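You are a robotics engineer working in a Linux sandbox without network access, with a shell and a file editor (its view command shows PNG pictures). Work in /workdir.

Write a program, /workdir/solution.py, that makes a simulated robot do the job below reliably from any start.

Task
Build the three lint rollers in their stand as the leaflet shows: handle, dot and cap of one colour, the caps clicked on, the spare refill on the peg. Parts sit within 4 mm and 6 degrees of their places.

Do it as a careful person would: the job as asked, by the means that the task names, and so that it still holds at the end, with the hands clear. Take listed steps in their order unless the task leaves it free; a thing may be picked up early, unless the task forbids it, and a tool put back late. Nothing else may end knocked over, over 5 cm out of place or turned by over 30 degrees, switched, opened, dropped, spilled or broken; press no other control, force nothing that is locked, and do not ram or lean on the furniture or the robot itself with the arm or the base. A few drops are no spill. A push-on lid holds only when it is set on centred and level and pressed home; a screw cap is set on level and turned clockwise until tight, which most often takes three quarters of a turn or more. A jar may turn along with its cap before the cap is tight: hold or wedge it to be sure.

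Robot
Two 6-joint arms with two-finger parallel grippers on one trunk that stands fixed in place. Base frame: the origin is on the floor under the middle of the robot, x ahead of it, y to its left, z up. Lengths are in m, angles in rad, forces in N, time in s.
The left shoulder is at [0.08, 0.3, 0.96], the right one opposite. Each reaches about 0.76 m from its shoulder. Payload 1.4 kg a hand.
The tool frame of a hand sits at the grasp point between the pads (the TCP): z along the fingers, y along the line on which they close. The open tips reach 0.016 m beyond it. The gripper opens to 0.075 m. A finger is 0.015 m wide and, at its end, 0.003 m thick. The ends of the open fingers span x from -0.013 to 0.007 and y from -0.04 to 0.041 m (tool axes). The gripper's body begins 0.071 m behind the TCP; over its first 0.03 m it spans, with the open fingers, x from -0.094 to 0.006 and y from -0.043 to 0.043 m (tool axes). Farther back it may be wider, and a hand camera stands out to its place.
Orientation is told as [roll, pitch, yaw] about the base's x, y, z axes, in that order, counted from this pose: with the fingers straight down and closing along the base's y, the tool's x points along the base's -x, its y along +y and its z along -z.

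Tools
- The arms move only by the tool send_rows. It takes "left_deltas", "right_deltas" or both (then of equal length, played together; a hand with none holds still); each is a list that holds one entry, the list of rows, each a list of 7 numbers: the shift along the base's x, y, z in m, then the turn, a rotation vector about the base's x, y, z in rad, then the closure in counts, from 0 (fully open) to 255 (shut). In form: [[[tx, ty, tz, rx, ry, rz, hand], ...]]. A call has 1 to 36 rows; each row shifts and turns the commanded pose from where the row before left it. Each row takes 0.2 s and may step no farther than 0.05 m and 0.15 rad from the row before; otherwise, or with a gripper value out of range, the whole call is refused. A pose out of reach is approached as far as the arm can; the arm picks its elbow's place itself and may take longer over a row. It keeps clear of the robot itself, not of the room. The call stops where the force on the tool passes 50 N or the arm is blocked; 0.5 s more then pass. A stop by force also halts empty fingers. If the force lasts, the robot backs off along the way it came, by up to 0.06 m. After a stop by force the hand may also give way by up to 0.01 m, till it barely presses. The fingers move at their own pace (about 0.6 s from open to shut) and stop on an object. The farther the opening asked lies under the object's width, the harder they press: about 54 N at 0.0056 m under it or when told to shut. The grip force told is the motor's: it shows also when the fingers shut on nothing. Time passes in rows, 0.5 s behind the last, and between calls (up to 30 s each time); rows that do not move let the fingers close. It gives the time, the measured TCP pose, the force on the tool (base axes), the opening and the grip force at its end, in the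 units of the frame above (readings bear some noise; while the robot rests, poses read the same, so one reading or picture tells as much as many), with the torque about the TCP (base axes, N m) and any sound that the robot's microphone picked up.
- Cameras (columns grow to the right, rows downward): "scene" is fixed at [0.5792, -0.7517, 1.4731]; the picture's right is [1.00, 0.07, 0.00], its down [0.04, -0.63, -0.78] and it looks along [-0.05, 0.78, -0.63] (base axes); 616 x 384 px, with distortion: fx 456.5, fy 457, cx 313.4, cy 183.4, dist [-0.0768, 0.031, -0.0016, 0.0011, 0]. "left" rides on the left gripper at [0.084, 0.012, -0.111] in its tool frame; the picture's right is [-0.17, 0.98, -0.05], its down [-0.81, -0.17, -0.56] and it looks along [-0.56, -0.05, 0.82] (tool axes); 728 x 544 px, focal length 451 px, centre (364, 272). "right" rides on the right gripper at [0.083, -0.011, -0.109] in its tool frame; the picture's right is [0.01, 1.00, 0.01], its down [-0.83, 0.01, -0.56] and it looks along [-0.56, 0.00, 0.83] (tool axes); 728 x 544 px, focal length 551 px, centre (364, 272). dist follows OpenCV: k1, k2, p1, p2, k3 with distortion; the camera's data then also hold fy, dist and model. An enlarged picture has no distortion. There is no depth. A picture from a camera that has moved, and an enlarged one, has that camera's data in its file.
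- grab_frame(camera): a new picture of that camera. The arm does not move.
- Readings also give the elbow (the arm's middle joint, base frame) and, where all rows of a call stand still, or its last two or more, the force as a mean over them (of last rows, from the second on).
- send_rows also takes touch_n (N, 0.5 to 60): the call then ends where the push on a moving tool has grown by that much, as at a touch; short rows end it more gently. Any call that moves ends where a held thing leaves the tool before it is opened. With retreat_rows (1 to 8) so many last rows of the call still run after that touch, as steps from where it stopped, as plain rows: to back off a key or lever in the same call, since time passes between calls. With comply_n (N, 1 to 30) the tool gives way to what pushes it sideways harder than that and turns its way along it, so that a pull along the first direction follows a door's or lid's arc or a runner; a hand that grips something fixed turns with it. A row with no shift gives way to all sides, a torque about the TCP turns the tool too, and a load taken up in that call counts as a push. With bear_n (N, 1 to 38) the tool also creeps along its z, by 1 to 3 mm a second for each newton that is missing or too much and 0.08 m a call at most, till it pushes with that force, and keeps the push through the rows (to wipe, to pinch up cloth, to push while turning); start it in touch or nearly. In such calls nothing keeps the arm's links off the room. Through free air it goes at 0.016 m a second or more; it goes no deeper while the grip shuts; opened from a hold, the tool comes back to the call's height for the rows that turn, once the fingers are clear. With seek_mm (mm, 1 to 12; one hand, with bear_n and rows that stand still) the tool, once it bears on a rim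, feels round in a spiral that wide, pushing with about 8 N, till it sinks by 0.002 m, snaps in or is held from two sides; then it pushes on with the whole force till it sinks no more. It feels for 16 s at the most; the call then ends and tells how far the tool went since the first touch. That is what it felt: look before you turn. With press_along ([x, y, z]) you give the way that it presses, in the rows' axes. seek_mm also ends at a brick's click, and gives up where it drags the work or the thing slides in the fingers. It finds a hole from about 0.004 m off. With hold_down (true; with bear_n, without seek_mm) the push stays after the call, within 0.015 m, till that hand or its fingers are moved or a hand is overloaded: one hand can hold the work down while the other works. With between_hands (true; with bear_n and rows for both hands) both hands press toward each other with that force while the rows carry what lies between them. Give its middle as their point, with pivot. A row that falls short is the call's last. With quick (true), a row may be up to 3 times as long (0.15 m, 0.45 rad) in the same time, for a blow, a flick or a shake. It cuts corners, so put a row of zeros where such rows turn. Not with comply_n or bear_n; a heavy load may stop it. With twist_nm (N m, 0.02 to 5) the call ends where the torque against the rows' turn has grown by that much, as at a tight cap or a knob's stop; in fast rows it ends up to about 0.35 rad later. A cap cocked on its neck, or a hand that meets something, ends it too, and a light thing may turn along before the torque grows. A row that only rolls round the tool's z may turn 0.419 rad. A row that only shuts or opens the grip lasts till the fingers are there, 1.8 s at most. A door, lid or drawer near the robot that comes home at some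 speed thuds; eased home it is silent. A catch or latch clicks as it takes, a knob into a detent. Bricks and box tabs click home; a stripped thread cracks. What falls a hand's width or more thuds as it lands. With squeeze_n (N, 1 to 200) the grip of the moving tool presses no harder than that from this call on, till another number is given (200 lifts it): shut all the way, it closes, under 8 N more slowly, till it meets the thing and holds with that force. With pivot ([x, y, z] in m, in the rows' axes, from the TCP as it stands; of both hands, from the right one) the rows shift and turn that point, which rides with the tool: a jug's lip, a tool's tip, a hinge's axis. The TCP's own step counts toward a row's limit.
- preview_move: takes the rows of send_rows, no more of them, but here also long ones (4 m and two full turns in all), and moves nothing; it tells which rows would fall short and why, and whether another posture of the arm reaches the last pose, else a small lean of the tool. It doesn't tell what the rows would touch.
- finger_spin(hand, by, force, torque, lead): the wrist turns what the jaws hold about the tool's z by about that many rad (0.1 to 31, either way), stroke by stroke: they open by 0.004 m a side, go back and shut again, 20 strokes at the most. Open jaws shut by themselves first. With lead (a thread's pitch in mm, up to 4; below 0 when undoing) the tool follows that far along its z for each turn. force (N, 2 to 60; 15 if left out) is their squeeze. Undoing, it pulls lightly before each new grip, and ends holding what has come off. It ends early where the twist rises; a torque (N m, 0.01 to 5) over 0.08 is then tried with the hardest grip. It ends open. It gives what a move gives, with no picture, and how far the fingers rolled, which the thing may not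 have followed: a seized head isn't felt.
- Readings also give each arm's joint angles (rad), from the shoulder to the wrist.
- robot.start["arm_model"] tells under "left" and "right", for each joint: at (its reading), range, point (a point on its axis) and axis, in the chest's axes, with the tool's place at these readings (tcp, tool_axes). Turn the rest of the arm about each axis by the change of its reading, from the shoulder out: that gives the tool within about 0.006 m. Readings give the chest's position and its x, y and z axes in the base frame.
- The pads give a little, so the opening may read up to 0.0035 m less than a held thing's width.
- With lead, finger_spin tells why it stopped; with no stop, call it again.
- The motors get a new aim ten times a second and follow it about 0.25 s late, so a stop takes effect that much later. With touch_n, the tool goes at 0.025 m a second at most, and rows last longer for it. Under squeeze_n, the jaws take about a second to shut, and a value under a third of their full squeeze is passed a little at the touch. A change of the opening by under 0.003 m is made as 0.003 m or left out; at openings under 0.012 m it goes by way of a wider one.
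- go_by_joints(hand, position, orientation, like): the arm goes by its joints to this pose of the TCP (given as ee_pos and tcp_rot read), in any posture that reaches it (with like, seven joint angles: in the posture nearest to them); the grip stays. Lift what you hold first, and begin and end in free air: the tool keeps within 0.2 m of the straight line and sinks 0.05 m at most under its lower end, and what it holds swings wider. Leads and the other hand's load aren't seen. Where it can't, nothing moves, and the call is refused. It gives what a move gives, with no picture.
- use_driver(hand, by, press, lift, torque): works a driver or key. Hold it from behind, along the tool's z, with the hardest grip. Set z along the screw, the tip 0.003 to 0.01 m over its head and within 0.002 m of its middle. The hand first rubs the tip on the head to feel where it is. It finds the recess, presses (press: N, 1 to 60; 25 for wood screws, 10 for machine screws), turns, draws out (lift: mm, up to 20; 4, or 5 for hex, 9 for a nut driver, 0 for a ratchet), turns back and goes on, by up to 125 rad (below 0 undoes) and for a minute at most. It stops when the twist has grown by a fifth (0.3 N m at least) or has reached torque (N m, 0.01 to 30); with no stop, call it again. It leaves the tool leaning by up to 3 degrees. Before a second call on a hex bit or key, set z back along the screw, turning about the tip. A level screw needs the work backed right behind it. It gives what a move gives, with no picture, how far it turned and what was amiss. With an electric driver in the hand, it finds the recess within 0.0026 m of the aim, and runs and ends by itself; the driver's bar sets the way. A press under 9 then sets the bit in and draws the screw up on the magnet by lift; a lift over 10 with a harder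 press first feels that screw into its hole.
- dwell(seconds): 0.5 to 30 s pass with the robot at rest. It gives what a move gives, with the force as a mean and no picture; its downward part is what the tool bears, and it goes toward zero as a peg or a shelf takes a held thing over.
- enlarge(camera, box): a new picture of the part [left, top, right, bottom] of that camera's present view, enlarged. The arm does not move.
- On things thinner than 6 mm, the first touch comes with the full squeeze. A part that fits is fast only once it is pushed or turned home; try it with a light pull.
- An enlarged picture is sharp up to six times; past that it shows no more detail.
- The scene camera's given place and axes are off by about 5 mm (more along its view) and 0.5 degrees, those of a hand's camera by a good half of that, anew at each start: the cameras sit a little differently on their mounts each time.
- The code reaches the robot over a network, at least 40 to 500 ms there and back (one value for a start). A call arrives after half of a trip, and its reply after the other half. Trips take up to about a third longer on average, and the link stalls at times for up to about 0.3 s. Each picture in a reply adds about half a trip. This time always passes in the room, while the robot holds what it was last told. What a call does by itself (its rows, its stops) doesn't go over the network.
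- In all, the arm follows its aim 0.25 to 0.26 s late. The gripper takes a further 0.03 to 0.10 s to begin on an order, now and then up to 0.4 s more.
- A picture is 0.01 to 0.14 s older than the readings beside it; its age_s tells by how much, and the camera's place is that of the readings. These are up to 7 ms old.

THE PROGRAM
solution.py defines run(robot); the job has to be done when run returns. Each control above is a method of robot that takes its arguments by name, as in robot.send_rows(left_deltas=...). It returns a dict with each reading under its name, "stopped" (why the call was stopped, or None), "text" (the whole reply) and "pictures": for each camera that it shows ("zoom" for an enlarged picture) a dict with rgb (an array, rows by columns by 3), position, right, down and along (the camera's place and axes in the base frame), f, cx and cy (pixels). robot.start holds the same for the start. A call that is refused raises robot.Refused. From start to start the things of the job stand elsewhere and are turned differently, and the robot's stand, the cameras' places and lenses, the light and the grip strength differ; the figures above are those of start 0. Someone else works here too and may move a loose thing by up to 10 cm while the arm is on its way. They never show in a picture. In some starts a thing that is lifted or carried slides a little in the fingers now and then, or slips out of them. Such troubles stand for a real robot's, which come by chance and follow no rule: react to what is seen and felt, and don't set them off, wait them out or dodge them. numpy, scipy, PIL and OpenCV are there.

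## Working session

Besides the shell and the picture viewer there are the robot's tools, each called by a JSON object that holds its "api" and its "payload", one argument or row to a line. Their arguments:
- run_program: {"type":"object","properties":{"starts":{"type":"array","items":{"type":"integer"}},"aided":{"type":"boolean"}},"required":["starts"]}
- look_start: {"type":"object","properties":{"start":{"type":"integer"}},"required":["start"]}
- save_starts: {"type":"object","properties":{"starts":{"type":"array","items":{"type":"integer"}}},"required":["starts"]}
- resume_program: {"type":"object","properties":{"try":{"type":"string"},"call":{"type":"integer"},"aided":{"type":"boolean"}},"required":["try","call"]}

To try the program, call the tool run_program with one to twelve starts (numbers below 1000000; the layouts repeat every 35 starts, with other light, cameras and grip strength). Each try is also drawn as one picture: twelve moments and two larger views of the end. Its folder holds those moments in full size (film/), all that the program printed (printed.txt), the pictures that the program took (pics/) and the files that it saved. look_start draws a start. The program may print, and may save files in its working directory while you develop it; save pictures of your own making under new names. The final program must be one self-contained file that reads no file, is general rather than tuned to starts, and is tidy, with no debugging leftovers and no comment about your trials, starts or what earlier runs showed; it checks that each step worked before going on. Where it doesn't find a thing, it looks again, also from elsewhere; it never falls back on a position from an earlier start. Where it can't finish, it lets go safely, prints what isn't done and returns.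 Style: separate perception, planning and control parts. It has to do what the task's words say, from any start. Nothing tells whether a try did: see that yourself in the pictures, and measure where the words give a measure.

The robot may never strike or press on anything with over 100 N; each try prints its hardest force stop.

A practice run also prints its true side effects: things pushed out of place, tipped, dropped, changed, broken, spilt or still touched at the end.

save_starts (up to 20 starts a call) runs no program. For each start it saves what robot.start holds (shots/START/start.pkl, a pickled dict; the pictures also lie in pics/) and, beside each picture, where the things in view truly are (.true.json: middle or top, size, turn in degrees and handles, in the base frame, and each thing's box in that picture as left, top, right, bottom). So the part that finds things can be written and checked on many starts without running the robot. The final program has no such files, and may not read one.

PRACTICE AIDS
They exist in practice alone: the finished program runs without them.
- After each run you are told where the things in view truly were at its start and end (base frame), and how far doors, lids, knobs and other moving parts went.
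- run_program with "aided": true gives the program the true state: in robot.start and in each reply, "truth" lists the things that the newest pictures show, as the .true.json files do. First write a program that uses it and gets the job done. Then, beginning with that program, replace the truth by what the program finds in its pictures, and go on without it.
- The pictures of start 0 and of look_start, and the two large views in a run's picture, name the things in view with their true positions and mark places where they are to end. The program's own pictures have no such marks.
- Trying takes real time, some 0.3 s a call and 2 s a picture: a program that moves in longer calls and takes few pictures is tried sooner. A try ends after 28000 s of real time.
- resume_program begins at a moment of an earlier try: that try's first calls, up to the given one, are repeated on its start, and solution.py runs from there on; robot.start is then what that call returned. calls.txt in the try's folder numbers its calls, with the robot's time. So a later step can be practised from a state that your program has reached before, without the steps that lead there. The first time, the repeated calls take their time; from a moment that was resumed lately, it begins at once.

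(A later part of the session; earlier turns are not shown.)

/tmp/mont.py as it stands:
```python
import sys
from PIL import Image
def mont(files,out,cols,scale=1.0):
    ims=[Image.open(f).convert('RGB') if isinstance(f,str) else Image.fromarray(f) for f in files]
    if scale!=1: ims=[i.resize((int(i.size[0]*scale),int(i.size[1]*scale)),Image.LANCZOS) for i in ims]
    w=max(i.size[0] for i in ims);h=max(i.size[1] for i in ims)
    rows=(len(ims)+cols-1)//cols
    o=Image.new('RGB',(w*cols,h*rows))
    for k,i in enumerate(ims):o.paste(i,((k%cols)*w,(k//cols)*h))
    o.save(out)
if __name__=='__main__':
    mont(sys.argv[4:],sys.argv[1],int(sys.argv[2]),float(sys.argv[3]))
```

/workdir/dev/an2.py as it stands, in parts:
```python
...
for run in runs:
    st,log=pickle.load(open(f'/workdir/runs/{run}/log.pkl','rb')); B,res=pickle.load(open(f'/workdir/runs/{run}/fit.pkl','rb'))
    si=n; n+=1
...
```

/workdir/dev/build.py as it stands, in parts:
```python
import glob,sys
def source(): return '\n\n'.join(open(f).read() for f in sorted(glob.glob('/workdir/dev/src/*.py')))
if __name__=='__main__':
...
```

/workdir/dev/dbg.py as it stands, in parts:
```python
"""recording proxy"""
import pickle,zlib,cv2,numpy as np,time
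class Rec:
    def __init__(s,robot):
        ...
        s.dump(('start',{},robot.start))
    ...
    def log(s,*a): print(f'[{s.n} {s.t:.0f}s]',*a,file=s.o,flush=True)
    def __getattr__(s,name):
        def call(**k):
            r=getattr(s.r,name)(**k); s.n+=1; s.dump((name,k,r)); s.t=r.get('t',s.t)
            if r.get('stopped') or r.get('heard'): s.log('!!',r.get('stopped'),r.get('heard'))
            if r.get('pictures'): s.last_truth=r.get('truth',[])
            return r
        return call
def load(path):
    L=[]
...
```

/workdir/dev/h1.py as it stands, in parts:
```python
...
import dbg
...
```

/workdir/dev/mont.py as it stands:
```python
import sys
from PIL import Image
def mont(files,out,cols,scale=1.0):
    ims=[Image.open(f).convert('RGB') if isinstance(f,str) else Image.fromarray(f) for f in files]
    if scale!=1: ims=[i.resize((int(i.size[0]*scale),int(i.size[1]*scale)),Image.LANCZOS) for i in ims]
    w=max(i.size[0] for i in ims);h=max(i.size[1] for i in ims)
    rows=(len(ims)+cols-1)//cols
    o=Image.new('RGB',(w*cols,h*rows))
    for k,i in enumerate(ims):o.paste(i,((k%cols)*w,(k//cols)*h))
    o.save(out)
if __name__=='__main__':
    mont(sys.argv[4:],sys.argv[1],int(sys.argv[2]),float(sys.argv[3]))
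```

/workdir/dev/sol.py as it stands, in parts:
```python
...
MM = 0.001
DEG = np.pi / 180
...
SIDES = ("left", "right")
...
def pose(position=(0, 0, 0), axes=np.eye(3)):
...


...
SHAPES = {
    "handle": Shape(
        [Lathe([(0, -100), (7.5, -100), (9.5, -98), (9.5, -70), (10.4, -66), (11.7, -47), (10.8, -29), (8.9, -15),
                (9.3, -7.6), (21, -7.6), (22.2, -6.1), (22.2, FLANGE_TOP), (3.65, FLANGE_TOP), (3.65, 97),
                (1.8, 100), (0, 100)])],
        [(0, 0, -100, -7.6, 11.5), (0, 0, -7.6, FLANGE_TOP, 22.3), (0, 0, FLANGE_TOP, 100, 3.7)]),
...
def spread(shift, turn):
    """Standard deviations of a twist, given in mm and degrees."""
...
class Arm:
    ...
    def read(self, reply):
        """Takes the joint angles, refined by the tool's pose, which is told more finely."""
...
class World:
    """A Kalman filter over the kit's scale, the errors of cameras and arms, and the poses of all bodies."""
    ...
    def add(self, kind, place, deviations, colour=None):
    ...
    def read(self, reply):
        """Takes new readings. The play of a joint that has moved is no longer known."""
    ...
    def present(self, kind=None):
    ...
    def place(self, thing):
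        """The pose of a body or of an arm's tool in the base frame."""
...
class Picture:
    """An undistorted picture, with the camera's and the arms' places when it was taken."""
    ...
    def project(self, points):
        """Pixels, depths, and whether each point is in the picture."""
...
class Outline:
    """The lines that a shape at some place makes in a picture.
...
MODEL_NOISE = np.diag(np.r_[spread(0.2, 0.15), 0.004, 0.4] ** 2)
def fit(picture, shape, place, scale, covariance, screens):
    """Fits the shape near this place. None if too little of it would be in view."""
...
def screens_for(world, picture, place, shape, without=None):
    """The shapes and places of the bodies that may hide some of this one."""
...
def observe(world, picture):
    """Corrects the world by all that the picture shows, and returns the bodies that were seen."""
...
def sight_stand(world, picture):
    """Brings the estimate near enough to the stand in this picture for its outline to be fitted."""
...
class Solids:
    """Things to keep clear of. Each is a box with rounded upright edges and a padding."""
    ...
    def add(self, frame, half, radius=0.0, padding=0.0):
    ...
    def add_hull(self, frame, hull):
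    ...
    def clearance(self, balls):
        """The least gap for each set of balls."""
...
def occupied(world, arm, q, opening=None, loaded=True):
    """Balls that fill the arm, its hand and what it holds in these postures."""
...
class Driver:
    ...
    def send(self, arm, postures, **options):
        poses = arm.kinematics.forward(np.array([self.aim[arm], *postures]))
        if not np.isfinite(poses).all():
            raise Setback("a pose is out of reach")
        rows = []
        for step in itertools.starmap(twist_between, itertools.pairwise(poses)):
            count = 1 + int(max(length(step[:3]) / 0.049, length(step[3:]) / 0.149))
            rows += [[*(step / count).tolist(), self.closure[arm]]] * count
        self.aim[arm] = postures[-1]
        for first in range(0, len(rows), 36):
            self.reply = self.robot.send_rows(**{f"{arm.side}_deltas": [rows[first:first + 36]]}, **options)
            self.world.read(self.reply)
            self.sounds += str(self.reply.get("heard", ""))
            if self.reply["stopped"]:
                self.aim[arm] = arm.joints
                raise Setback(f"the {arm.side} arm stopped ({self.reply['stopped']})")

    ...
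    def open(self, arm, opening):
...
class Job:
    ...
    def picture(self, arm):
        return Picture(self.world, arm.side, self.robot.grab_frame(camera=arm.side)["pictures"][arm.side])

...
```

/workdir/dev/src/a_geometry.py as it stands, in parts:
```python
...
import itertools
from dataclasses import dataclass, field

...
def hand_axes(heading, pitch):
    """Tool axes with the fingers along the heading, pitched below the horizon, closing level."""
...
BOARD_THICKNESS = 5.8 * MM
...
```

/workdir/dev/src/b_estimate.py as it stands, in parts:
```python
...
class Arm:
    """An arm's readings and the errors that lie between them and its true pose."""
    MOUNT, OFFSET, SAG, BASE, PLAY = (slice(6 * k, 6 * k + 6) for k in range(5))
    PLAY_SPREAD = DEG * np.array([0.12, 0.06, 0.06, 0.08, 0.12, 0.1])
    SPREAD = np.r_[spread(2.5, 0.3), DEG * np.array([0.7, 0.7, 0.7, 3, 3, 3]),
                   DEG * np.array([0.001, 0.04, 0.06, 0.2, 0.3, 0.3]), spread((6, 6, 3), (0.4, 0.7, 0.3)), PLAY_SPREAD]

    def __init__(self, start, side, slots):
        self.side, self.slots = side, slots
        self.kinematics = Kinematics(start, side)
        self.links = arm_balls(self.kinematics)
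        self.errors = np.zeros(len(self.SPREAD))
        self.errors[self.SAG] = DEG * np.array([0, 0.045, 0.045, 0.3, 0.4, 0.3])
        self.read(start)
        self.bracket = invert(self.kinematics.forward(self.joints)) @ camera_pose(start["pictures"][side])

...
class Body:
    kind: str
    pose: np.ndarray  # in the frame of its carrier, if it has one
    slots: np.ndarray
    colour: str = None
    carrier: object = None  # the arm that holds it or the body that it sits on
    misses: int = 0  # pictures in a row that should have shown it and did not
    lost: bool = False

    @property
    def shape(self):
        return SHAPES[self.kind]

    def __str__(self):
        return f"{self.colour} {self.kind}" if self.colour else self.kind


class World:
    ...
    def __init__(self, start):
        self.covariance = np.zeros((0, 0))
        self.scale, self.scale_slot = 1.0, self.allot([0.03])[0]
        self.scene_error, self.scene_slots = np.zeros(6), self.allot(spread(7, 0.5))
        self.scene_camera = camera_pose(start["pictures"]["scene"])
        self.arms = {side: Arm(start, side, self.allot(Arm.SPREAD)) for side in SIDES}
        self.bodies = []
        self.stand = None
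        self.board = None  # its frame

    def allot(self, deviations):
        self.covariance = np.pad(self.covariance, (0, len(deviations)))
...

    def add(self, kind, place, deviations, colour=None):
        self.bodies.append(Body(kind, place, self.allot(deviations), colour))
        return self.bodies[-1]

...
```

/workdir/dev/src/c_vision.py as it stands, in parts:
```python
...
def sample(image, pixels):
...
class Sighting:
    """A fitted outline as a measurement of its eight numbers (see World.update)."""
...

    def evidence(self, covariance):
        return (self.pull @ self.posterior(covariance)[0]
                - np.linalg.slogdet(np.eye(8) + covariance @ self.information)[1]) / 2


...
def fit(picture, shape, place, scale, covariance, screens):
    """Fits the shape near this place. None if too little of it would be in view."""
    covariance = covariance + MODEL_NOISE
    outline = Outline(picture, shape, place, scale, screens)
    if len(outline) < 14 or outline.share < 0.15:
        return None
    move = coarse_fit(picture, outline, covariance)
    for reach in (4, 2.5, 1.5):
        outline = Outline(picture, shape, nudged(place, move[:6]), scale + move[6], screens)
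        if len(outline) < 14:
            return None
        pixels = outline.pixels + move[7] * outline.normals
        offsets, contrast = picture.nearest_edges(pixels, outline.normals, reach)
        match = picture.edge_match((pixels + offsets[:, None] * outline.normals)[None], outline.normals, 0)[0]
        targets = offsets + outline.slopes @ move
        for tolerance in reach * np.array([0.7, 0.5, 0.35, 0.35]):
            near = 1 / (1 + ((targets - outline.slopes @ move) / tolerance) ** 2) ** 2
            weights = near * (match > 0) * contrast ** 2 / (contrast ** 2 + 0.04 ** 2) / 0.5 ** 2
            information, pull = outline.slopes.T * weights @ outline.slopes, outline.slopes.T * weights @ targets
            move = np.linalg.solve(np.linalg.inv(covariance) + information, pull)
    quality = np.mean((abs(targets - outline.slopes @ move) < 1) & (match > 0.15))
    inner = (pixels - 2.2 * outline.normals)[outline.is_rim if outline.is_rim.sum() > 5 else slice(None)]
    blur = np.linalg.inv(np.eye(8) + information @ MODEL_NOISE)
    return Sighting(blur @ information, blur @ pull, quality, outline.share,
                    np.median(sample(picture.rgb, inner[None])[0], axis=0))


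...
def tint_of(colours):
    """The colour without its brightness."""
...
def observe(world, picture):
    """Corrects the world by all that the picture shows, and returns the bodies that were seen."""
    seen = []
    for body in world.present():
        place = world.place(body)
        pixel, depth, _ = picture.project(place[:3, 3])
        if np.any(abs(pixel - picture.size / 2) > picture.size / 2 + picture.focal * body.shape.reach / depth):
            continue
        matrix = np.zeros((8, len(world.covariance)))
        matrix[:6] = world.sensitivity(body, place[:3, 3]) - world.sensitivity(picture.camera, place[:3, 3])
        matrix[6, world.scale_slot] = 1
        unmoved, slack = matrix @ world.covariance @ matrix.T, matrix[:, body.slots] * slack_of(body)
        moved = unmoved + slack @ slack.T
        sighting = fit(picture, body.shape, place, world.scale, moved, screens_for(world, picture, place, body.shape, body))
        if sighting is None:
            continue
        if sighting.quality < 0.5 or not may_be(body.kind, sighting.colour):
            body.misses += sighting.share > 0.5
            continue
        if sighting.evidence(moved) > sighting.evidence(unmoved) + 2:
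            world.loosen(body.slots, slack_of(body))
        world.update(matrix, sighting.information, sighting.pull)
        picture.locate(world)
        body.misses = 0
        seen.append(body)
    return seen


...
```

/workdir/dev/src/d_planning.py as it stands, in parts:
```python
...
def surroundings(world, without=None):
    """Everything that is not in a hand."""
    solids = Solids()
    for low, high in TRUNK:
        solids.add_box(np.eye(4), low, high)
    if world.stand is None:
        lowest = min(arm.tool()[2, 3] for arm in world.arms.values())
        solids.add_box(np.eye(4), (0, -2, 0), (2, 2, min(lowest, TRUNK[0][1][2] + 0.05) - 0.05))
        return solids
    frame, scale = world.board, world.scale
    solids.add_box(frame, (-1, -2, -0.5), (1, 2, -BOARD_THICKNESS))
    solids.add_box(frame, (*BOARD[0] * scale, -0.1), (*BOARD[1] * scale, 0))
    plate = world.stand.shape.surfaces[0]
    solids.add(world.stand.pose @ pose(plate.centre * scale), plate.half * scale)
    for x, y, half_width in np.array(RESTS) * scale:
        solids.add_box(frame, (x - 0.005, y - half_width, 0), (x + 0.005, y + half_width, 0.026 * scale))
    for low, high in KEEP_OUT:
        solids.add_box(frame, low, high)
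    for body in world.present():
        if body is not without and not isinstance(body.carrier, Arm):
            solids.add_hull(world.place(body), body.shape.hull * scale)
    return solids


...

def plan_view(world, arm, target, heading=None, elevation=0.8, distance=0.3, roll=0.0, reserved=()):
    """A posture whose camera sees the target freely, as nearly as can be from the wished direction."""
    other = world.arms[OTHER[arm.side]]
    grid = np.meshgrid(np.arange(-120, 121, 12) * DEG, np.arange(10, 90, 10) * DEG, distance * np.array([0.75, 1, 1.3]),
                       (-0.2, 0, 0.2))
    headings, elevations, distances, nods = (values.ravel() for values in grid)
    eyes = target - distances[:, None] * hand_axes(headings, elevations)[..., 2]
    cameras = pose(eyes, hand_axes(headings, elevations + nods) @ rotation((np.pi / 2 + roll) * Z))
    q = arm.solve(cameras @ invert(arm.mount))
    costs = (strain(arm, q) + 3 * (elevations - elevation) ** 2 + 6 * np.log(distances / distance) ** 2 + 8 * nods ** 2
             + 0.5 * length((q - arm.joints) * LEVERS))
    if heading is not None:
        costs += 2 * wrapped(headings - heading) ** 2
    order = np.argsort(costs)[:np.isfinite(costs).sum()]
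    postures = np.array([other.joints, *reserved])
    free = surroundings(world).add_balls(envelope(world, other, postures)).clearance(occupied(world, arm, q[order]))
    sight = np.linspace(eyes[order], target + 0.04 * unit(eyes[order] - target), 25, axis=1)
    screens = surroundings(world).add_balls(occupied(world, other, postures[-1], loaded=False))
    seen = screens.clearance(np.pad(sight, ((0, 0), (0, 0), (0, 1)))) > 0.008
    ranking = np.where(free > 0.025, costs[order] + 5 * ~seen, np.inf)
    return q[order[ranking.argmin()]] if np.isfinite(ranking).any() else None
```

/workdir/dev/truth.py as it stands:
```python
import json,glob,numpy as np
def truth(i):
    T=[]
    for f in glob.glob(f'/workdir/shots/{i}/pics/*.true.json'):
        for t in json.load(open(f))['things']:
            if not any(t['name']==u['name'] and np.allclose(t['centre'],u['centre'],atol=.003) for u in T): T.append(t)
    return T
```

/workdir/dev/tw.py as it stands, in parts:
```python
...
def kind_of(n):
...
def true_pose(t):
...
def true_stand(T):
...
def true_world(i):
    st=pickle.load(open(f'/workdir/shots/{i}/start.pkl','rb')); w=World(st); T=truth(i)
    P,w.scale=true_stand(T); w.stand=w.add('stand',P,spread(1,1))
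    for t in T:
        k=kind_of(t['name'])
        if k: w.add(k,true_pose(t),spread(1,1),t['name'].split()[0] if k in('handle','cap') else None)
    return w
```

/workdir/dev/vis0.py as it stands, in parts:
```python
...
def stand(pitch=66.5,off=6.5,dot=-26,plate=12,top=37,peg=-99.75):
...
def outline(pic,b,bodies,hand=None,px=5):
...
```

{"api": "run_program", "payload": {
  "starts": [0,2,9,17],
  "aided": true
}}

```text
start 0: the program ran to its end; ended at 194 s after 60 calls; force stops 0; side effects: none; picture: runs/010_start0/film.png
truly, at the start (base frame, m): orange roller handle middle [0.511, 0.278, 0.769], turned -88.0 degrees; roller drum middle [0.471, -0.151, 0.792], turned 138.0 degrees; lint refill middle [0.496, -0.252, 0.792], turned -40.0 degrees; teal roller handle middle [0.514, 0.205, 0.769], turned -88.0 degrees; roller drum middle [0.543, -0.178, 0.792], turned -132.0 degrees; lint refill middle [0.529, -0.302, 0.792], turned 165.0 degrees; blue roller handle middle [0.508, 0.352, 0.769], turned -88.0 degrees; roller drum middle [0.721, -0.189, 0.786], turned 168.0 degrees; lint refill middle [0.569, -0.255, 0.792], turned -124.0 degrees; lint refill middle [0.691, -0.284, 0.792], turned 43.0 degrees; orange end cap middle [0.42, -0.085, 0.751], turned -150.0 degrees; teal end cap middle [0.444, 0.022, 0.751], turned 123.0 degrees; blue end cap middle [0.484, 0.134, 0.751], turned 90.0 degrees; label middle [0.533, 0.51, 0.813], turned -88.0 degrees; folded blue t-shirt middle [0.571, -0.476, 0.767]; folded blue t-shirt middle [0.564, -0.471, 0.747]
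truly, at the end (base frame, m): orange roller handle middle [0.511, 0.278, 0.769], turned -88.0 degrees; roller drum middle [0.471, -0.151, 0.792], turned 138.0 degrees; lint refill middle [0.496, -0.252, 0.792], turned -40.0 degrees; teal roller handle middle [0.514, 0.205, 0.769], turned -88.0 degrees; roller drum middle [0.543, -0.178, 0.792], turned -132.0 degrees; lint refill middle [0.529, -0.302, 0.792], turned 165.0 degrees; blue roller handle middle [0.508, 0.352, 0.769], turned -88.0 degrees; roller drum middle [0.721, -0.189, 0.786], turned 168.0 degrees; lint refill middle [0.569, -0.255, 0.792], turned -124.0 degrees; lint refill middle [0.691, -0.284, 0.792], turned 43.0 degrees; orange end cap middle [0.42, -0.085, 0.751], turned -150.0 degrees; teal end cap middle [0.444, 0.022, 0.751], turned 123.0 degrees; blue end cap middle [0.484, 0.134, 0.751], turned 90.0 degrees; label middle [0.533, 0.51, 0.813], turned -88.0 degrees; folded blue t-shirt middle [0.571, -0.476, 0.767]; folded blue t-shirt middle [0.564, -0.471, 0.747]

start 2: the program ran to its end; ended at 195 s after 60 calls; force stops 0; side effects: none; picture: runs/010_start2/film.png
truly, at the start (base frame, m): orange roller handle middle [0.437, 0.194, 0.761], turned -84.0 degrees; roller drum middle [0.386, -0.405, 0.787], turned 8.0 degrees; lint refill middle [0.325, -0.412, 0.787], turned -23.0 degrees; teal roller handle middle [0.435, 0.111, 0.763], turned -91.0 degrees; roller drum middle [0.66, -0.275, 0.75], turned -90.0 degrees; lint refill middle [0.62, -0.395, 0.783], turned 89.0 degrees; blue roller handle middle [0.44, 0.267, 0.761], turned -83.0 degrees; roller drum middle [0.377, -0.351, 0.787], turned -109.0 degrees; lint refill middle [0.46, -0.357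, 0.787], turned -145.0 degrees; lint refill middle [0.547, -0.358, 0.787], turned 100.0 degrees; orange end cap middle [0.403, 0.02, 0.746], turned -137.0 degrees; teal end cap middle [0.367, -0.077, 0.746], turned 139.0 degrees; blue end cap middle [0.587, -0.125, 0.746], turned -26.0 degrees; folded blue t-shirt middle [0.435, -0.578, 0.761]; folded blue t-shirt middle [0.429, -0.572, 0.742]; roller parts board middle [0.451, -0.07, 0.748], turned -91.0 degrees
truly, at the end (base frame, m): orange roller handle middle [0.437, 0.194, 0.761], turned -84.0 degrees; roller drum middle [0.386, -0.405, 0.787], turned 8.0 degrees; lint refill middle [0.325, -0.412, 0.787], turned -23.0 degrees; teal roller handle middle [0.435, 0.111, 0.763], turned -91.0 degrees; roller drum middle [0.66, -0.275, 0.75], turned -90.0 degrees; lint refill middle [0.62, -0.395, 0.783], turned 89.0 degrees; blue roller handle middle [0.44, 0.267, 0.761], turned -83.0 degrees; roller drum middle [0.377, -0.351, 0.787], turned -109.0 degrees; lint refill middle [0.46, -0.357, 0.787], turned -145.0 degrees; lint refill middle [0.547, -0.358, 0.787], turned 100.0 degrees; orange end cap middle [0.403, 0.02, 0.746], turned -137.0 degrees; teal end cap middle [0.367, -0.077, 0.746], turned 139.0 degrees; blue end cap middle [0.587, -0.125, 0.746], turned -26.0 degrees; label middle [0.473, 0.415, 0.808], turned -91.0 degrees; label feeder middle [0.528, 0.414, 0.77], turned -91.0 degrees; roller stand middle [0.48, -0.07, 0.765], turned -91.0 degrees

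start 9: the program ran to its end; ended at 188 s after 61 calls; force stops 0; side effects: none; picture: runs/010_start9/film.png
truly, at the start (base frame, m): orange roller handle middle [0.516, 0.137, 0.777], turned -95.0 degrees; roller drum middle [0.445, -0.214, 0.801], turned 142.0 degrees; lint refill middle [0.37, -0.393, 0.801], turned 161.0 degrees; teal roller handle middle [0.523, 0.211, 0.777], turned -95.0 degrees; roller drum middle [0.634, -0.301, 0.801], turned 28.0 degrees; lint refill middle [0.436, -0.379, 0.801], turned 90.0 degrees; blue roller handle middle [0.53, 0.286, 0.777], turned -95.0 degrees; roller drum middle [0.733, -0.246, 0.765], turned -93.0 degrees; lint refill middle [0.537, -0.281, 0.801], turned -77.0 degrees; lint refill middle [0.566, -0.369, 0.801], turned -53.0 degrees; orange end cap middle [0.421, 0.035, 0.759], turned -74.0 degrees; teal end cap middle [0.626, -0.125, 0.759], turned 46.0 degrees; blue end cap middle [0.439, -0.019, 0.759], turned -87.0 degrees; folded blue t-shirt middle [0.457, -0.546, 0.774]; folded blue t-shirt middle [0.45, -0.542, 0.754]; roller parts board middle [0.519, -0.049, 0.761], turned -95.0 degrees
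truly, at the end (base frame, m): orange roller handle middle [0.516, 0.137, 0.777], turned -96.0 degrees; roller drum middle [0.447, -0.213, 0.801], turned 150.0 degrees; lint refill middle [0.37, -0.393, 0.801], turned 161.0 degrees; teal roller handle middle [0.523, 0.212, 0.777], turned -96.0 degrees; roller drum middle [0.634, -0.301, 0.801], turned 28.0 degrees; lint refill middle [0.436, -0.379, 0.801], turned 90.0 degrees; blue roller handle middle [0.53, 0.286, 0.777], turned -96.0 degrees; roller drum middle [0.733, -0.246, 0.765], turned -93.0 degrees; lint refill middle [0.537, -0.281, 0.801], turned -77.0 degrees; lint refill middle [0.566, -0.369, 0.801], turned -53.0 degrees; orange end cap middle [0.421, 0.035, 0.759], turned -74.0 degrees; teal end cap middle [0.626, -0.125, 0.759], turned 46.0 degrees; blue end cap middle [0.439, -0.019, 0.759], turned -87.0 degrees; label middle [0.576, 0.432, 0.82], turned -95.0 degrees; folded blue t-shirt middle [0.457, -0.546, 0.774]; folded blue t-shirt middle [0.45, -0.542, 0.754]

start 17: the program ran to its end; ended at 178 s after 62 calls; force stops 0; side effects: none; picture: runs/010_start17/film.png
truly, at the start (base frame, m): orange roller handle middle [0.523, 0.186, 0.773], turned -94.0 degrees; roller drum middle [0.385, -0.232, 0.797], turned -8.0 degrees; lint refill middle [0.39, -0.38, 0.797], turned 14.0 degrees; teal roller handle middle [0.527, 0.124, 0.77], turned -86.0 degrees; roller drum middle [0.718, -0.397, 0.759], turned 83.0 degrees; lint refill middle [0.489, -0.401, 0.797], turned -15.0 degrees; blue roller handle middle [0.529, 0.26, 0.773], turned -94.0 degrees; roller drum middle [0.428, -0.338, 0.797], turned 112.0 degrees; lint refill middle [0.575, -0.327,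 0.797], turned 116.0 degrees; lint refill middle [0.731, -0.356, 0.767], turned 73.0 degrees; orange end cap middle [0.658, -0.184, 0.755], turned 133.0 degrees; teal end cap middle [0.433, -0.082, 0.755], turned 123.0 degrees; blue end cap middle [0.421, -0.006, 0.755], turned -30.0 degrees; folded blue t-shirt middle [0.504, -0.583, 0.771]; folded blue t-shirt middle [0.499, -0.577, 0.751]; roller parts board middle [0.525, -0.07, 0.757], turned -94.0 degrees
truly, at the end (base frame, m): orange roller handle middle [0.523, 0.186, 0.773], turned -94.0 degrees; roller drum middle [0.385, -0.232, 0.797], turned -8.0 degrees; lint refill middle [0.39, -0.38, 0.797], turned 14.0 degrees; teal roller handle middle [0.527, 0.124, 0.77], turned -86.0 degrees; roller drum middle [0.718, -0.397, 0.759], turned 83.0 degrees; lint refill middle [0.489, -0.401, 0.797], turned -15.0 degrees; blue roller handle middle [0.529, 0.26, 0.773], turned -94.0 degrees; roller drum middle [0.428, -0.338, 0.797], turned 112.0 degrees; lint refill middle [0.575, -0.327, 0.797], turned 116.0 degrees; lint refill middle [0.731, -0.356, 0.767], turned 73.0 degrees; orange end cap middle [0.658, -0.184, 0.755], turned 133.0 degrees; teal end cap middle [0.433, -0.082, 0.755], turned 123.0 degrees; blue end cap middle [0.421, -0.006, 0.755], turned -30.0 degrees; label middle [0.572, 0.413, 0.817], turned -94.0 degrees; label feeder middle [0.626, 0.409, 0.779], turned -94.0 degrees; roller stand middle [0.554, -0.072, 0.775], turned -94.0 degrees
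```

View /workdir/runs/010_start9/film.png

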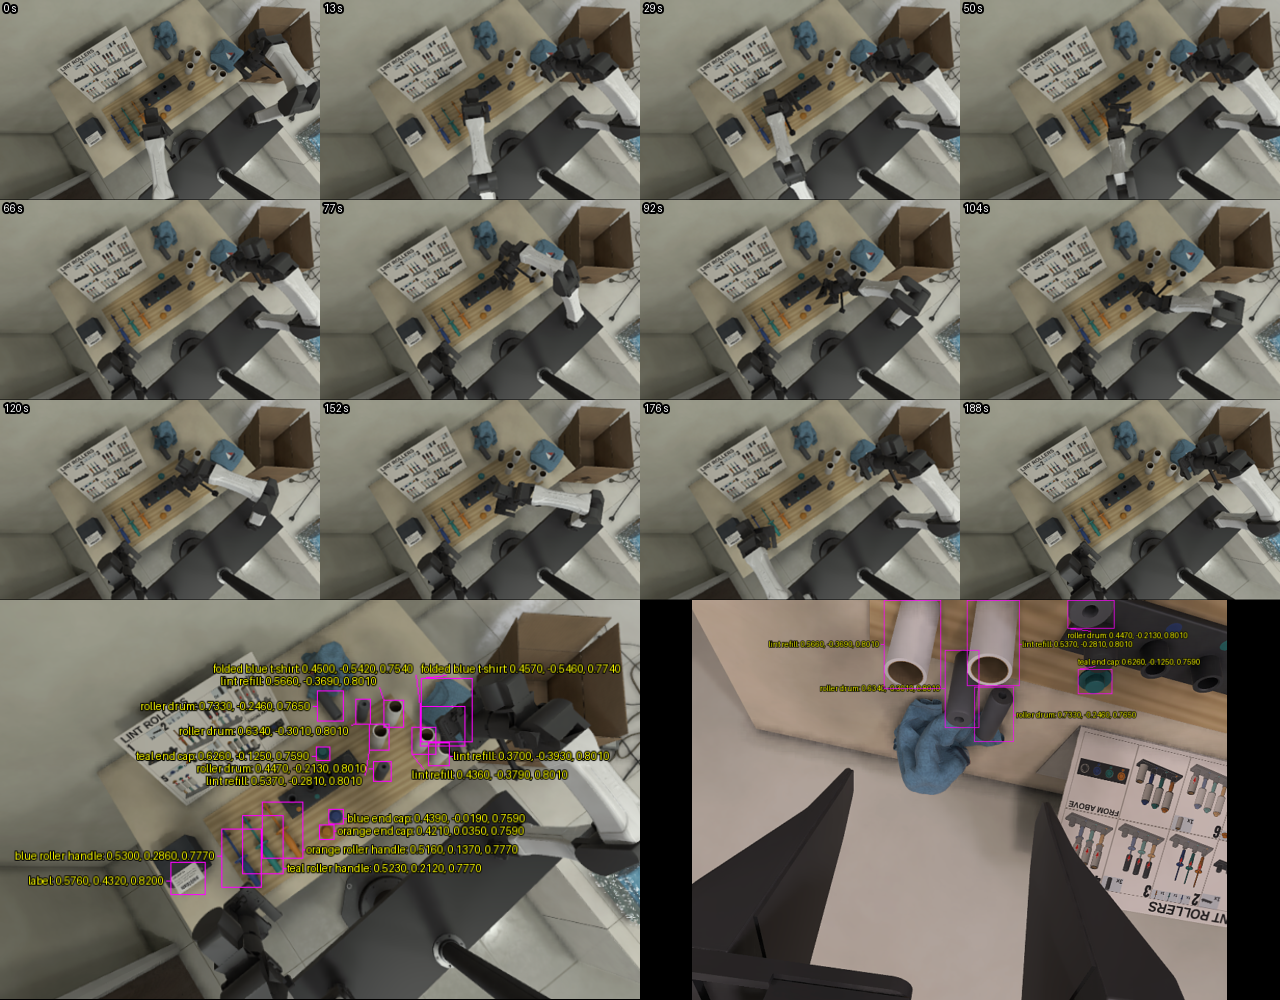

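```bash
cd /workdir/dev && cat > rp.py <<'EOF'
from tw import *
import dbg,sol,time
from mont import mont
def cam_of(name,k,r): return (k['camera'],r['pictures']['zoom' if name=='enlarge' else k['camera']])
def draw(w,p,extra=()):
    im=cv2.cvtColor(p.rgb,cv2.COLOR_RGB2BGR).copy()
    for b in w.present():
        P=w.place(b); o=Outline(p,b.shape,P,w.scale,screens_for(w,p,P,b.shape,b))
        for u in o.pixels: cv2.circle(im,tuple(np.round(u*16).astype(int)),12,(255,0,255) if not b.misses else (0,0,255),-1,cv2.LINE_AA,4)
    return im
def replay(path,verbose=False):
    L=dbg.load(path); w=World(L[0][2]); cal=True; pics=[]; T={}
    for n,(name,k,r) in enumerate(L):
        if name=='mark': cal=False; continue
        for t in r.get('truth',[]): T[(t['name'],*np.round(np.array(t['centre'])/.02))]=t
        if name=='send_rows': w.read(r)
        if name in('grab_frame','enlarge'):
            p=Picture(w,*cam_of(name,k,r)); t0=time.time(); e=np.zeros(2)
            if w.stand: e=p.project(w.stand.pose[:3,3])[0]
            f=sight_stand(w,p) if cal else None
            s=observe(w,p)
            if w.stand:
                w.board=w.stand.pose; e=e-p.project(w.stand.pose[:3,3])[0]
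                g=fit(p,w.stand.shape,w.stand.pose,w.scale,MODEL_NOISE,[])
                if verbose: print(n,p.camera,f,len(s),'pred err px',e.round(1),g and f'q {g.quality:.2f} share {g.share:.2f}',w.stand.pose[:3,3],round(w.scale,4),f'{time.time()-t0:.1f}s')
            p.cal=cal; pics.append(p)
    return w,pics,list(T.values())
if __name__=='__main__':
    w,pics,T=replay(sys.argv[1]+'/log.pkl',True)
    print(true_stand(T)); sd=np.sqrt(np.diag(w.covariance))
    for a in w.arms.values(): print(a.errors[:3]/MM,sd[a.slots[:3]]/MM,a.errors[6:12]/DEG,sd[a.slots[6:12]]/DEG)
    ims=[cv2.resize(draw(w,p),(436,326),interpolation=cv2.INTER_AREA) for p in pics[:24]]
    ims+=[ims[0]*0]*(-len(ims)%4); cv2.imwrite('/tmp/m.png',np.vstack([np.hstack(ims[i:i+4]) for i in range(0,len(ims),4)]))
EOF
export OMP_NUM_THREADS=1 OPENBLAS_NUM_THREADS=1; python3 rp.py ../runs/010_start9
```

```text
3 left True 1 pred err px [-328.1 -341.5] q 0.94 share 0.81 [ 0.5445 -0.0455  0.7613] 0.9996 0.2s
6 left True 1 pred err px [4.8 0.9] q 0.95 share 0.87 [ 0.5397 -0.0501  0.7623] 1.0007 0.2s
8 left True 1 pred err px [ 7.9 -9.1] q 0.94 share 1.00 [ 0.5351 -0.0545  0.7598] 1.013 0.2s
10 left True 1 pred err px [-4.9 -3.7] q 0.94 share 0.75 [ 0.5365 -0.0528  0.7575] 1.0161 0.2s
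12 left True 1 pred err px [-0.1  1.2] q 0.95 share 1.00 [ 0.537  -0.0527  0.7569] 1.0171 0.2s
14 left True 1 pred err px [-1.8  2.5] q 0.98 share 0.86 [ 0.5377 -0.0529  0.7566] 1.0185 0.2s
16 left True 1 pred err px [-1.8  1. ] q 0.97 share 0.99 [ 0.5378 -0.0529  0.7567] 1.0188 0.2s
18 left True 1 pred err px [0.2 1.7] q 0.96 share 0.89 [ 0.5381 -0.0534  0.7571] 1.0235 0.2s
21 right False 1 pred err px [17.8 -2.7] q 0.96 share 0.75 [ 0.5426 -0.055   0.7566] 1.023 0.2s
23 right True 1 pred err px [7.6 5.2] q 0.88 share 0.74 [ 0.5428 -0.0545  0.7568] 1.0259 0.2s
25 right False 1 pred err px [-1.2 -3.9] q 0.96 share 0.87 [ 0.5424 -0.0539  0.7563] 1.0263 0.1s
27 right True 1 pred err px [-0.2 -1.3] q 0.95 share 1.00 [ 0.542  -0.0545  0.7566] 1.0254 0.2s
29 right True 1 pred err px [1.3 0.4] q 0.99 share 0.67 [ 0.5421 -0.0545  0.7564] 1.0257 0.2s
31 right True 1 pred err px [ 0.7 -0. ] q 0.86 share 1.00 [ 0.542  -0.0545  0.7565] 1.0257 0.2s
34 right True 1 pred err px [-0.9 -0.7] q 0.88 share 0.71 [ 0.5422 -0.0543  0.7568] 1.0269 0.2s
37 right None 1 pred err px [ 1.  -0.5] q 0.91 share 0.87 [ 0.5423 -0.0544  0.7567] 1.0279 0.1s
39 right None 1 pred err px [3.1 1.1] q 0.88 share 0.49 [ 0.542  -0.0547  0.7569] 1.0311 0.1s
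41 right None 1 pred err px [0.7 0.1] q 0.88 share 0.45 [ 0.5419 -0.0549  0.757 ] 1.0319 0.1s
43 right None 1 pred err px [ 1.5 -0.7] q 0.93 share 0.38 [ 0.5419 -0.055   0.7569] 1.0329 0.1s
45 right None 1 pred err px [1.  1.5] q 1.00 share 0.20 [ 0.5418 -0.055   0.7569] 1.0328 0.1s
47 right None 1 pred err px [-2.3 -0.2] q 0.95 share 0.75 [ 0.5417 -0.0551  0.7569] 1.0332 0.1s
49 right None 1 pred err px [-0.6  0.3] q 0.94 share 0.78 [ 0.5417 -0.0551  0.7569] 1.0335 0.1s
52 left None 1 pred err px [-0.1 -2.1] q 0.95 share 0.76 [ 0.5418 -0.0549  0.7575] 1.0348 0.1s
54 left None 1 pred err px [1.8 0.3] q 0.96 share 0.78 [ 0.5417 -0.0547  0.7575] 1.0351 0.1s
56 left None 1 pred err px [-1.5  2.4] q 0.97 share 0.26 [ 0.5415 -0.0544  0.7577] 1.0354 0.1s
58 left None 1 pred err px [-2.9 -0.6] q 0.99 share 0.49 [ 0.5413 -0.0541  0.7578] 1.0358 0.1s
60 scene None 1 pred err px [6. 7.] q 0.92 share 1.00 [ 0.5423 -0.0538  0.7578] 1.0359 0.1s
61 scene None 1 pred err px [ 0. -0.] q 0.91 share 0.86 [ 0.5423 -0.0537  0.7578] 1.0359 0.1s
62 scene None 1 pred err px [-0. -0.] q 0.92 share 0.80 [ 0.5425 -0.0538  0.7578] 1.0359 0.1s
(array([[ 0.9962,  0.0872,  0.    ,  0.549 ],
       [-0.0872,  0.9962,  0.    , -0.052 ],
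       [ 0.    ,  0.    ,  1.    ,  0.751 ],
       [ 0.    ,  0.    ,  0.    ,  1.    ]]), 1.0399999999999998)
[ 6.8591 -2.5524  0.8559] [0.738  0.8248 1.3213] [-0.0183 -0.3405 -0.0635  2.472  -0.0332 -0.6277] [0.4086 0.4583 0.4029 0.3121 0.1624 0.3376]
[ 3.8636  1.0129 -0.1921] [0.6913 0.8173 1.0655] [ 0.0809 -0.009   0.1062  1.2624  0.2865 -4.7907] [0.4029 0.3852 0.3794 0.3132 0.1235 0.317 ]
```

```bash
cd /workdir/dev && cat > a4.py <<'EOF'
from rp import *
for i in (9,0,2,17):
    path=f'../runs/010_start{i}/log.pkl'; L=dbg.load(path)
    w,pics,T=replay(path); P,s=true_stand(T); print('start',i,'truth',P[:3,3],s)
    def show(tag,w):
        print(tag,w.stand.pose[:3,3],round(w.scale,4),round(np.sqrt(w.covariance[0,0]),4))
        for a in w.arms.values(): print('    mount',(a.errors[:3]/MM).round(1),(a.errors[3:6]/DEG).round(2),'off',(a.errors[6:12]/DEG).round(2),'sag',(a.errors[12:18]/DEG).round(2),'base',(a.errors[18:21]/MM).round(1),(a.errors[21:24]/DEG).round(2))
    show('pass1',w)
    if i==9:
        S=Solids()
        for t in T:
            if kind_of(t['name']): S.add_hull(true_pose(t),SHAPES[kind_of(t['name'])].hull*s)
        v=World(L[0][2])
        for sd in SIDES: v.arms[sd].errors=w.arms[sd].errors.copy()
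        for n,(name,k,r) in enumerate(L):
            if name=='send_rows':
                v.read(r); c=min(S.clearance(occupied(v,a,a.joints)) for a in v.arms.values())
                if c<.02: print('   close',n,c)
    for mode in('pass2','truth'):
        v=World(L[0][2]); v.scale=w.scale
        for sd in SIDES: v.arms[sd].errors[6:12]=w.arms[sd].errors[6:12]
        if mode=='truth': v.scale=s; v.covariance[0,0]=.002**2; v.stand=v.add('stand',P,spread(.7,(.05,.05,.4)))
        else: v.stand=v.add('stand',w.stand.pose,spread(15,(.05,.05,2)))
        for name,k,r in L:
            if name=='send_rows': v.read(r)
            if name in('grab_frame','enlarge'): observe(v,Picture(v,*cam_of(name,k,r)))
        show(mode,v)
EOF
export OMP_NUM_THREADS=1 OPENBLAS_NUM_THREADS=1; python3 a4.py
```

```text
start 9 truth [ 0.549 -0.052  0.751] 1.0399999999999998
pass1 [ 0.5425 -0.0538  0.7578] 1.0359 0.0026
    mount [ 6.9 -2.6  0.9] [0.22 0.15 0.1 ] off [-0.02 -0.34 -0.06  2.47 -0.03 -0.63] sag [0.   0.05 0.04 0.24 0.38 0.34] base [ 3.8 -1.6 -0.2] [-0.02 -0.83  0.01]
    mount [ 3.9  1.  -0.2] [-0.17 -0.2  -0.08] off [ 0.08 -0.01  0.11  1.26  0.29 -4.79] sag [0.   0.06 0.04 0.24 0.38 0.34] base [-1.4  3.7  0.3] [-0.19 -1.49  0.02]
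   close 22 0.007247469461424934
pass2 [ 0.5429 -0.0537  0.7571] 1.0387 0.0028
    mount [ 7.1 -2.5  0.6] [0.23 0.16 0.1 ] off [-0.04 -0.45 -0.06  2.48 -0.02 -0.63] sag [0.   0.05 0.05 0.25 0.37 0.34] base [ 3.7 -1.5 -0.4] [ 0.   -0.77  0.01]
    mount [ 4.   1.  -0.3] [-0.17 -0.19 -0.04] off [ 0.12  0.02  0.1   1.25  0.28 -4.83] sag [0.   0.06 0.04 0.25 0.37 0.33] base [-1.4  3.1  0.2] [-0.19 -1.49  0.01]
truth [ 0.5488 -0.052   0.7514] 1.0405 0.0016
    mount [ 7.1 -2.5  1.3] [0.23 0.16 0.09] off [-0.29 -0.27 -0.02  2.25 -0.03 -0.64] sag [0.   0.04 0.05 0.27 0.38 0.34] base [ 7.  -1.5 -3.6] [ 0.03 -0.73  0.04]
    mount [4.  1.  0.2] [-0.17 -0.18 -0.04] off [ 0.32  0.18  0.19  1.02  0.26 -4.87] sag [0.   0.05 0.04 0.26 0.4  0.33] base [ 4.8  2.4 -3.5] [-0.21 -1.46  0.05]
start 0 truth [0.572 0.026 0.743] 1.0199999999999998
pass1 [0.5759 0.0251 0.7469] 1.0157 0.0026
    mount [-2.3  1.7 -0.7] [-0.46  0.02 -0.06] off [-0.24 -0.15  0.12 -0.49 -0.47  0.1 ] sag [0.   0.05 0.06 0.23 0.44 0.35] base [ 2.9 -1.6 -0.5] [ 0.07 -0.96  0.04]
    mount [ 1.2  1.4 -1.4] [-0.1   0.06 -0.07] off [-0.07 -0.22  0.14 -2.63 -0.02 -2.88] sag [0.   0.05 0.04 0.24 0.4  0.36] base [-5.4  1.5  0.6] [-0.18 -0.99 -0.01]
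pass2 [0.5759 0.0255 0.7465] 1.0168 0.0028
    mount [-2.2  1.7 -0.8] [-0.46  0.02 -0.06] off [-0.32 -0.19  0.16 -0.5  -0.47  0.08] sag [0.   0.05 0.05 0.24 0.44 0.35] base [ 2.6 -1.5 -0.5] [ 0.08 -0.92  0.01]
    mount [ 1.2  1.4 -1.4] [-0.1   0.07 -0.05] off [-0.07 -0.32  0.22 -2.68 -0.03 -2.92] sag [0.   0.05 0.04 0.24 0.4  0.36] base [-5.3  1.6  0.6] [-0.2  -0.95  0.  ]
truth [0.5722 0.026  0.7432] 1.0191 0.0016
    mount [-2.   1.7 -0.7] [-0.46  0.02 -0.06] off [-0.25 -0.11  0.2  -0.62 -0.47  0.08] sag [0.   0.05 0.05 0.25 0.45 0.35] base [-1.2  0.  -2.5] [ 0.09 -0.89  0.  ]
    mount [ 1.4  1.4 -1.2] [-0.1   0.08 -0.04] off [-0.13 -0.23  0.26 -2.79 -0.02 -2.91] sag [0.   0.05 0.04 0.25 0.4  0.36] base [-10.    2.4  -1.2] [-0.22 -0.92 -0.01]
start 2 truth [ 0.48  -0.07   0.738] 1.015
pass1 [ 0.4866 -0.0722  0.7426] 1.0142 0.0027
    mount [-0.6  0.1  2.3] [-0.11 -0.08 -0.01] off [-0.83 -0.18  0.43  0.03 -2.82  0.48] sag [0.   0.04 0.05 0.25 0.43 0.34] base [ 8.2 -0.3  0.7] [ 0.26 -1.26  0.16]
    mount [-2.9 -0.8  1.5] [ 0.04 -0.01  0.03] off [-0.22 -0.55 -0.25 -3.32 -0.04 -0.34] sag [0.   0.05 0.05 0.27 0.33 0.34] base [-8.  -0.3 -0.3] [-0.14 -0.79 -0.04]
pass2 [ 0.4872 -0.0715  0.7425] 1.0154 0.0029
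    mount [-0.5  0.1  2.3] [-0.13 -0.07 -0.01] off [-1.09 -0.35  0.56  0.01 -2.84  0.44] sag [0.   0.05 0.04 0.27 0.44 0.34] base [ 8.1 -0.7  0.8] [ 0.3  -1.2   0.05]
    mount [-2.9 -0.8  1.5] [ 0.04 -0.    0.03] off [-0.18 -0.66 -0.3  -3.27 -0.05 -0.35] sag [0.   0.05 0.06 0.28 0.31 0.34] base [-7.2 -0.5 -0.4] [-0.17 -0.73  0.  ]
truth [ 0.4802 -0.0701  0.7384] 1.015 0.0016
    mount [-0.6  0.1  2.8] [-0.13 -0.07 -0.01] off [-1.08 -0.29  0.66 -0.14 -2.85  0.45] sag [0.   0.05 0.05 0.27 0.45 0.34] base [ 1.3  0.9 -2.2] [ 0.31 -1.21  0.04]
    mount [-2.9 -0.8  1.8] [0.04 0.   0.03] off [-0.18 -0.62 -0.15 -3.49 -0.05 -0.35] sag [0.   0.05 0.07 0.28 0.34 0.34] base [-14.    1.   -3.2] [-0.16 -0.72  0.  ]
start 17 truth [ 0.554 -0.072  0.747] 1.025
pass1 [ 0.5501 -0.0779  0.7521] 1.0213 0.0028
    mount [-2.1 -0.9  0. ] [-0.18 -0.06  0.01] off [-0.04 -0.13  0.23 -0.42 -1.25  0.24] sag [0.   0.05 0.05 0.21 0.46 0.36] base [-3.4 -1.7  0.5] [ 0.26 -1.26  0.01]
    mount [-1.9 -1.   3.2] [0.01 0.04 0.04] off [ 0.03 -0.17  0.08  1.53  1.53  0.76] sag [0.   0.05 0.05 0.23 0.37 0.32] base [ 2.6 -0.6 -1.8] [-0.11 -1.    0.01]
pass2 [ 0.5502 -0.078   0.7517] 1.0223 0.003
    mount [-2.  -0.9 -0. ] [-0.18 -0.06  0.02] off [-0.06 -0.21  0.31 -0.45 -1.25  0.24] sag [0.   0.05 0.04 0.22 0.46 0.35] base [-3.4 -1.8  0.6] [ 0.28 -1.21  0.  ]
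    mount [-1.9 -1.1  3.1] [0.01 0.04 0.03] off [ 0.06 -0.24  0.09  1.56  1.54  0.77] sag [0.   0.05 0.05 0.23 0.36 0.32] base [ 2.7 -0.9 -1.9] [-0.13 -0.96  0.  ]
truth [ 0.5539 -0.0721  0.7473] 1.0246 0.0016
    mount [-1.9 -0.9  0.4] [-0.18 -0.05  0.01] off [-0.37 -0.12  0.39 -0.64 -1.24  0.24] sag [0.   0.05 0.05 0.23 0.47 0.35] base [-2.7  1.3 -1.8] [ 0.31 -1.18  0.06]
    mount [-1.8 -1.   3.6] [0.02 0.05 0.03] off [ 0.33 -0.07  0.13  1.37  1.52  0.74] sag [0.   0.04 0.05 0.25 0.38 0.32] base [ 6.8  1.6 -4.4] [-0.11 -0.94  0.06]
```

```bash
cd /workdir
python3 - <<'EOF'
def sub(p,*pairs):
    p='/workdir/dev/src/'+p; s=open(p).read()
    for a,b in pairs:
        assert s.count(a)==1,(p,a,s.count(a)); s=s.replace(a,b)
    open(p,'w').write(s)
open('/workdir/dev/ed.py','w').write('''def sub(p,*pairs):
    p='/workdir/dev/src/'+p if '/' not in p else p; s=open(p).read()
    for a,b in pairs:
        assert s.count(a)==1,(p,a,s.count(a)); s=s.replace(a,b)
    open(p,'w').write(s)
def cut(p,a,b,new):
    p='/workdir/dev/src/'+p if '/' not in p else p; s=open(p).read(); i=s.index(a); j=s.index(b,i) if b else len(s)
    open(p,'w').write(s[:i]+new+s[j:])
''')
sub('b_estimate.py',
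("SPREAD = np.r_[spread(2.5, 0.3),","SPREAD = np.r_[spread(3, 0.3),"),
("spread((6, 6, 3), (0.4, 0.7, 0.3))","spread((6, 4, 2), (0.3, 0.4, 0.2))"),
("        self.read(start)\n","        self.errors[self.BASE] = spread((0, 0, -2.5), (0, -1, 0))\n        self.read(start)\n"),
("        self.board = None  # its frame\n","        self.board = None  # its frame\n        self.searching = True  # parts may stand anywhere on the table\n"),
("    colour: str = None\n","    tint: np.ndarray = 0.0  # summed over all sightings\n"),
('''
    def __str__(self):
        return f"{self.colour} {self.kind}" if self.colour else self.kind
''',''),
("def add(self, kind, place, deviations, colour=None):","def add(self, kind, place, deviations):"),
("self.allot(deviations), colour))","self.allot(deviations)))"))
sub('d_planning.py',
("(1, 2, -BOARD_THICKNESS))","(1, 2, 0.1 if world.searching else -BOARD_THICKNESS))"),
("(-0.2, 0, 0.2))","(-0.12, 0, 0.2))"),
("hand_axes(headings, elevations + nods)","hand_axes(headings, elevations + nods - CLEAR_OF_FINGERS)"),
("def plan_view(","CLEAR_OF_FINGERS = 0.18  # how far from a picture's middle a target is best seen\n\n\ndef plan_view("))
sub('c_vision.py',
('''    def evidence(self, covariance):''','''    def blurred(self, noise):
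        factor = np.linalg.inv(np.eye(8) + self.information @ noise)
        return replace(self, information=factor @ self.information, pull=factor @ self.pull)

    def evidence(self, covariance):'''),
('''    blur = np.linalg.inv(np.eye(8) + information @ MODEL_NOISE)
    return Sighting(blur @ information, blur @ pull, quality, outline.share,
                    np.median(sample(picture.rgb, inner[None])[0], axis=0))
''','''    colour = np.median(sample(picture.rgb, inner[None])[0], axis=0)
    return Sighting(information, pull, quality, outline.share, colour).blurred(MODEL_NOISE)
'''),
("        body.misses = 0\n","        body.misses, body.tint = 0, body.tint + tint_of(sighting.colour)\n"))
sub('a_geometry.py',("import dataclass, field","import dataclass, replace"))
EOF
sed -i "s/if k: w.add(k,true_pose(t),spread(1,1),t\['name'\].split()\[0\] if k in('handle','cap') else None)/if k: w.add(k,true_pose(t),spread(1,1)).colour=t['name'].split()[0] if k in('handle','cap') else None/; s/w.stand=w.add('stand',P,spread(1,1))/w.stand=w.add('stand',P,spread(1,1)); w.board=P; w.searching=False/" dev/tw.py
python3 dev/build.py h1.py
```

```text
(no output)
```

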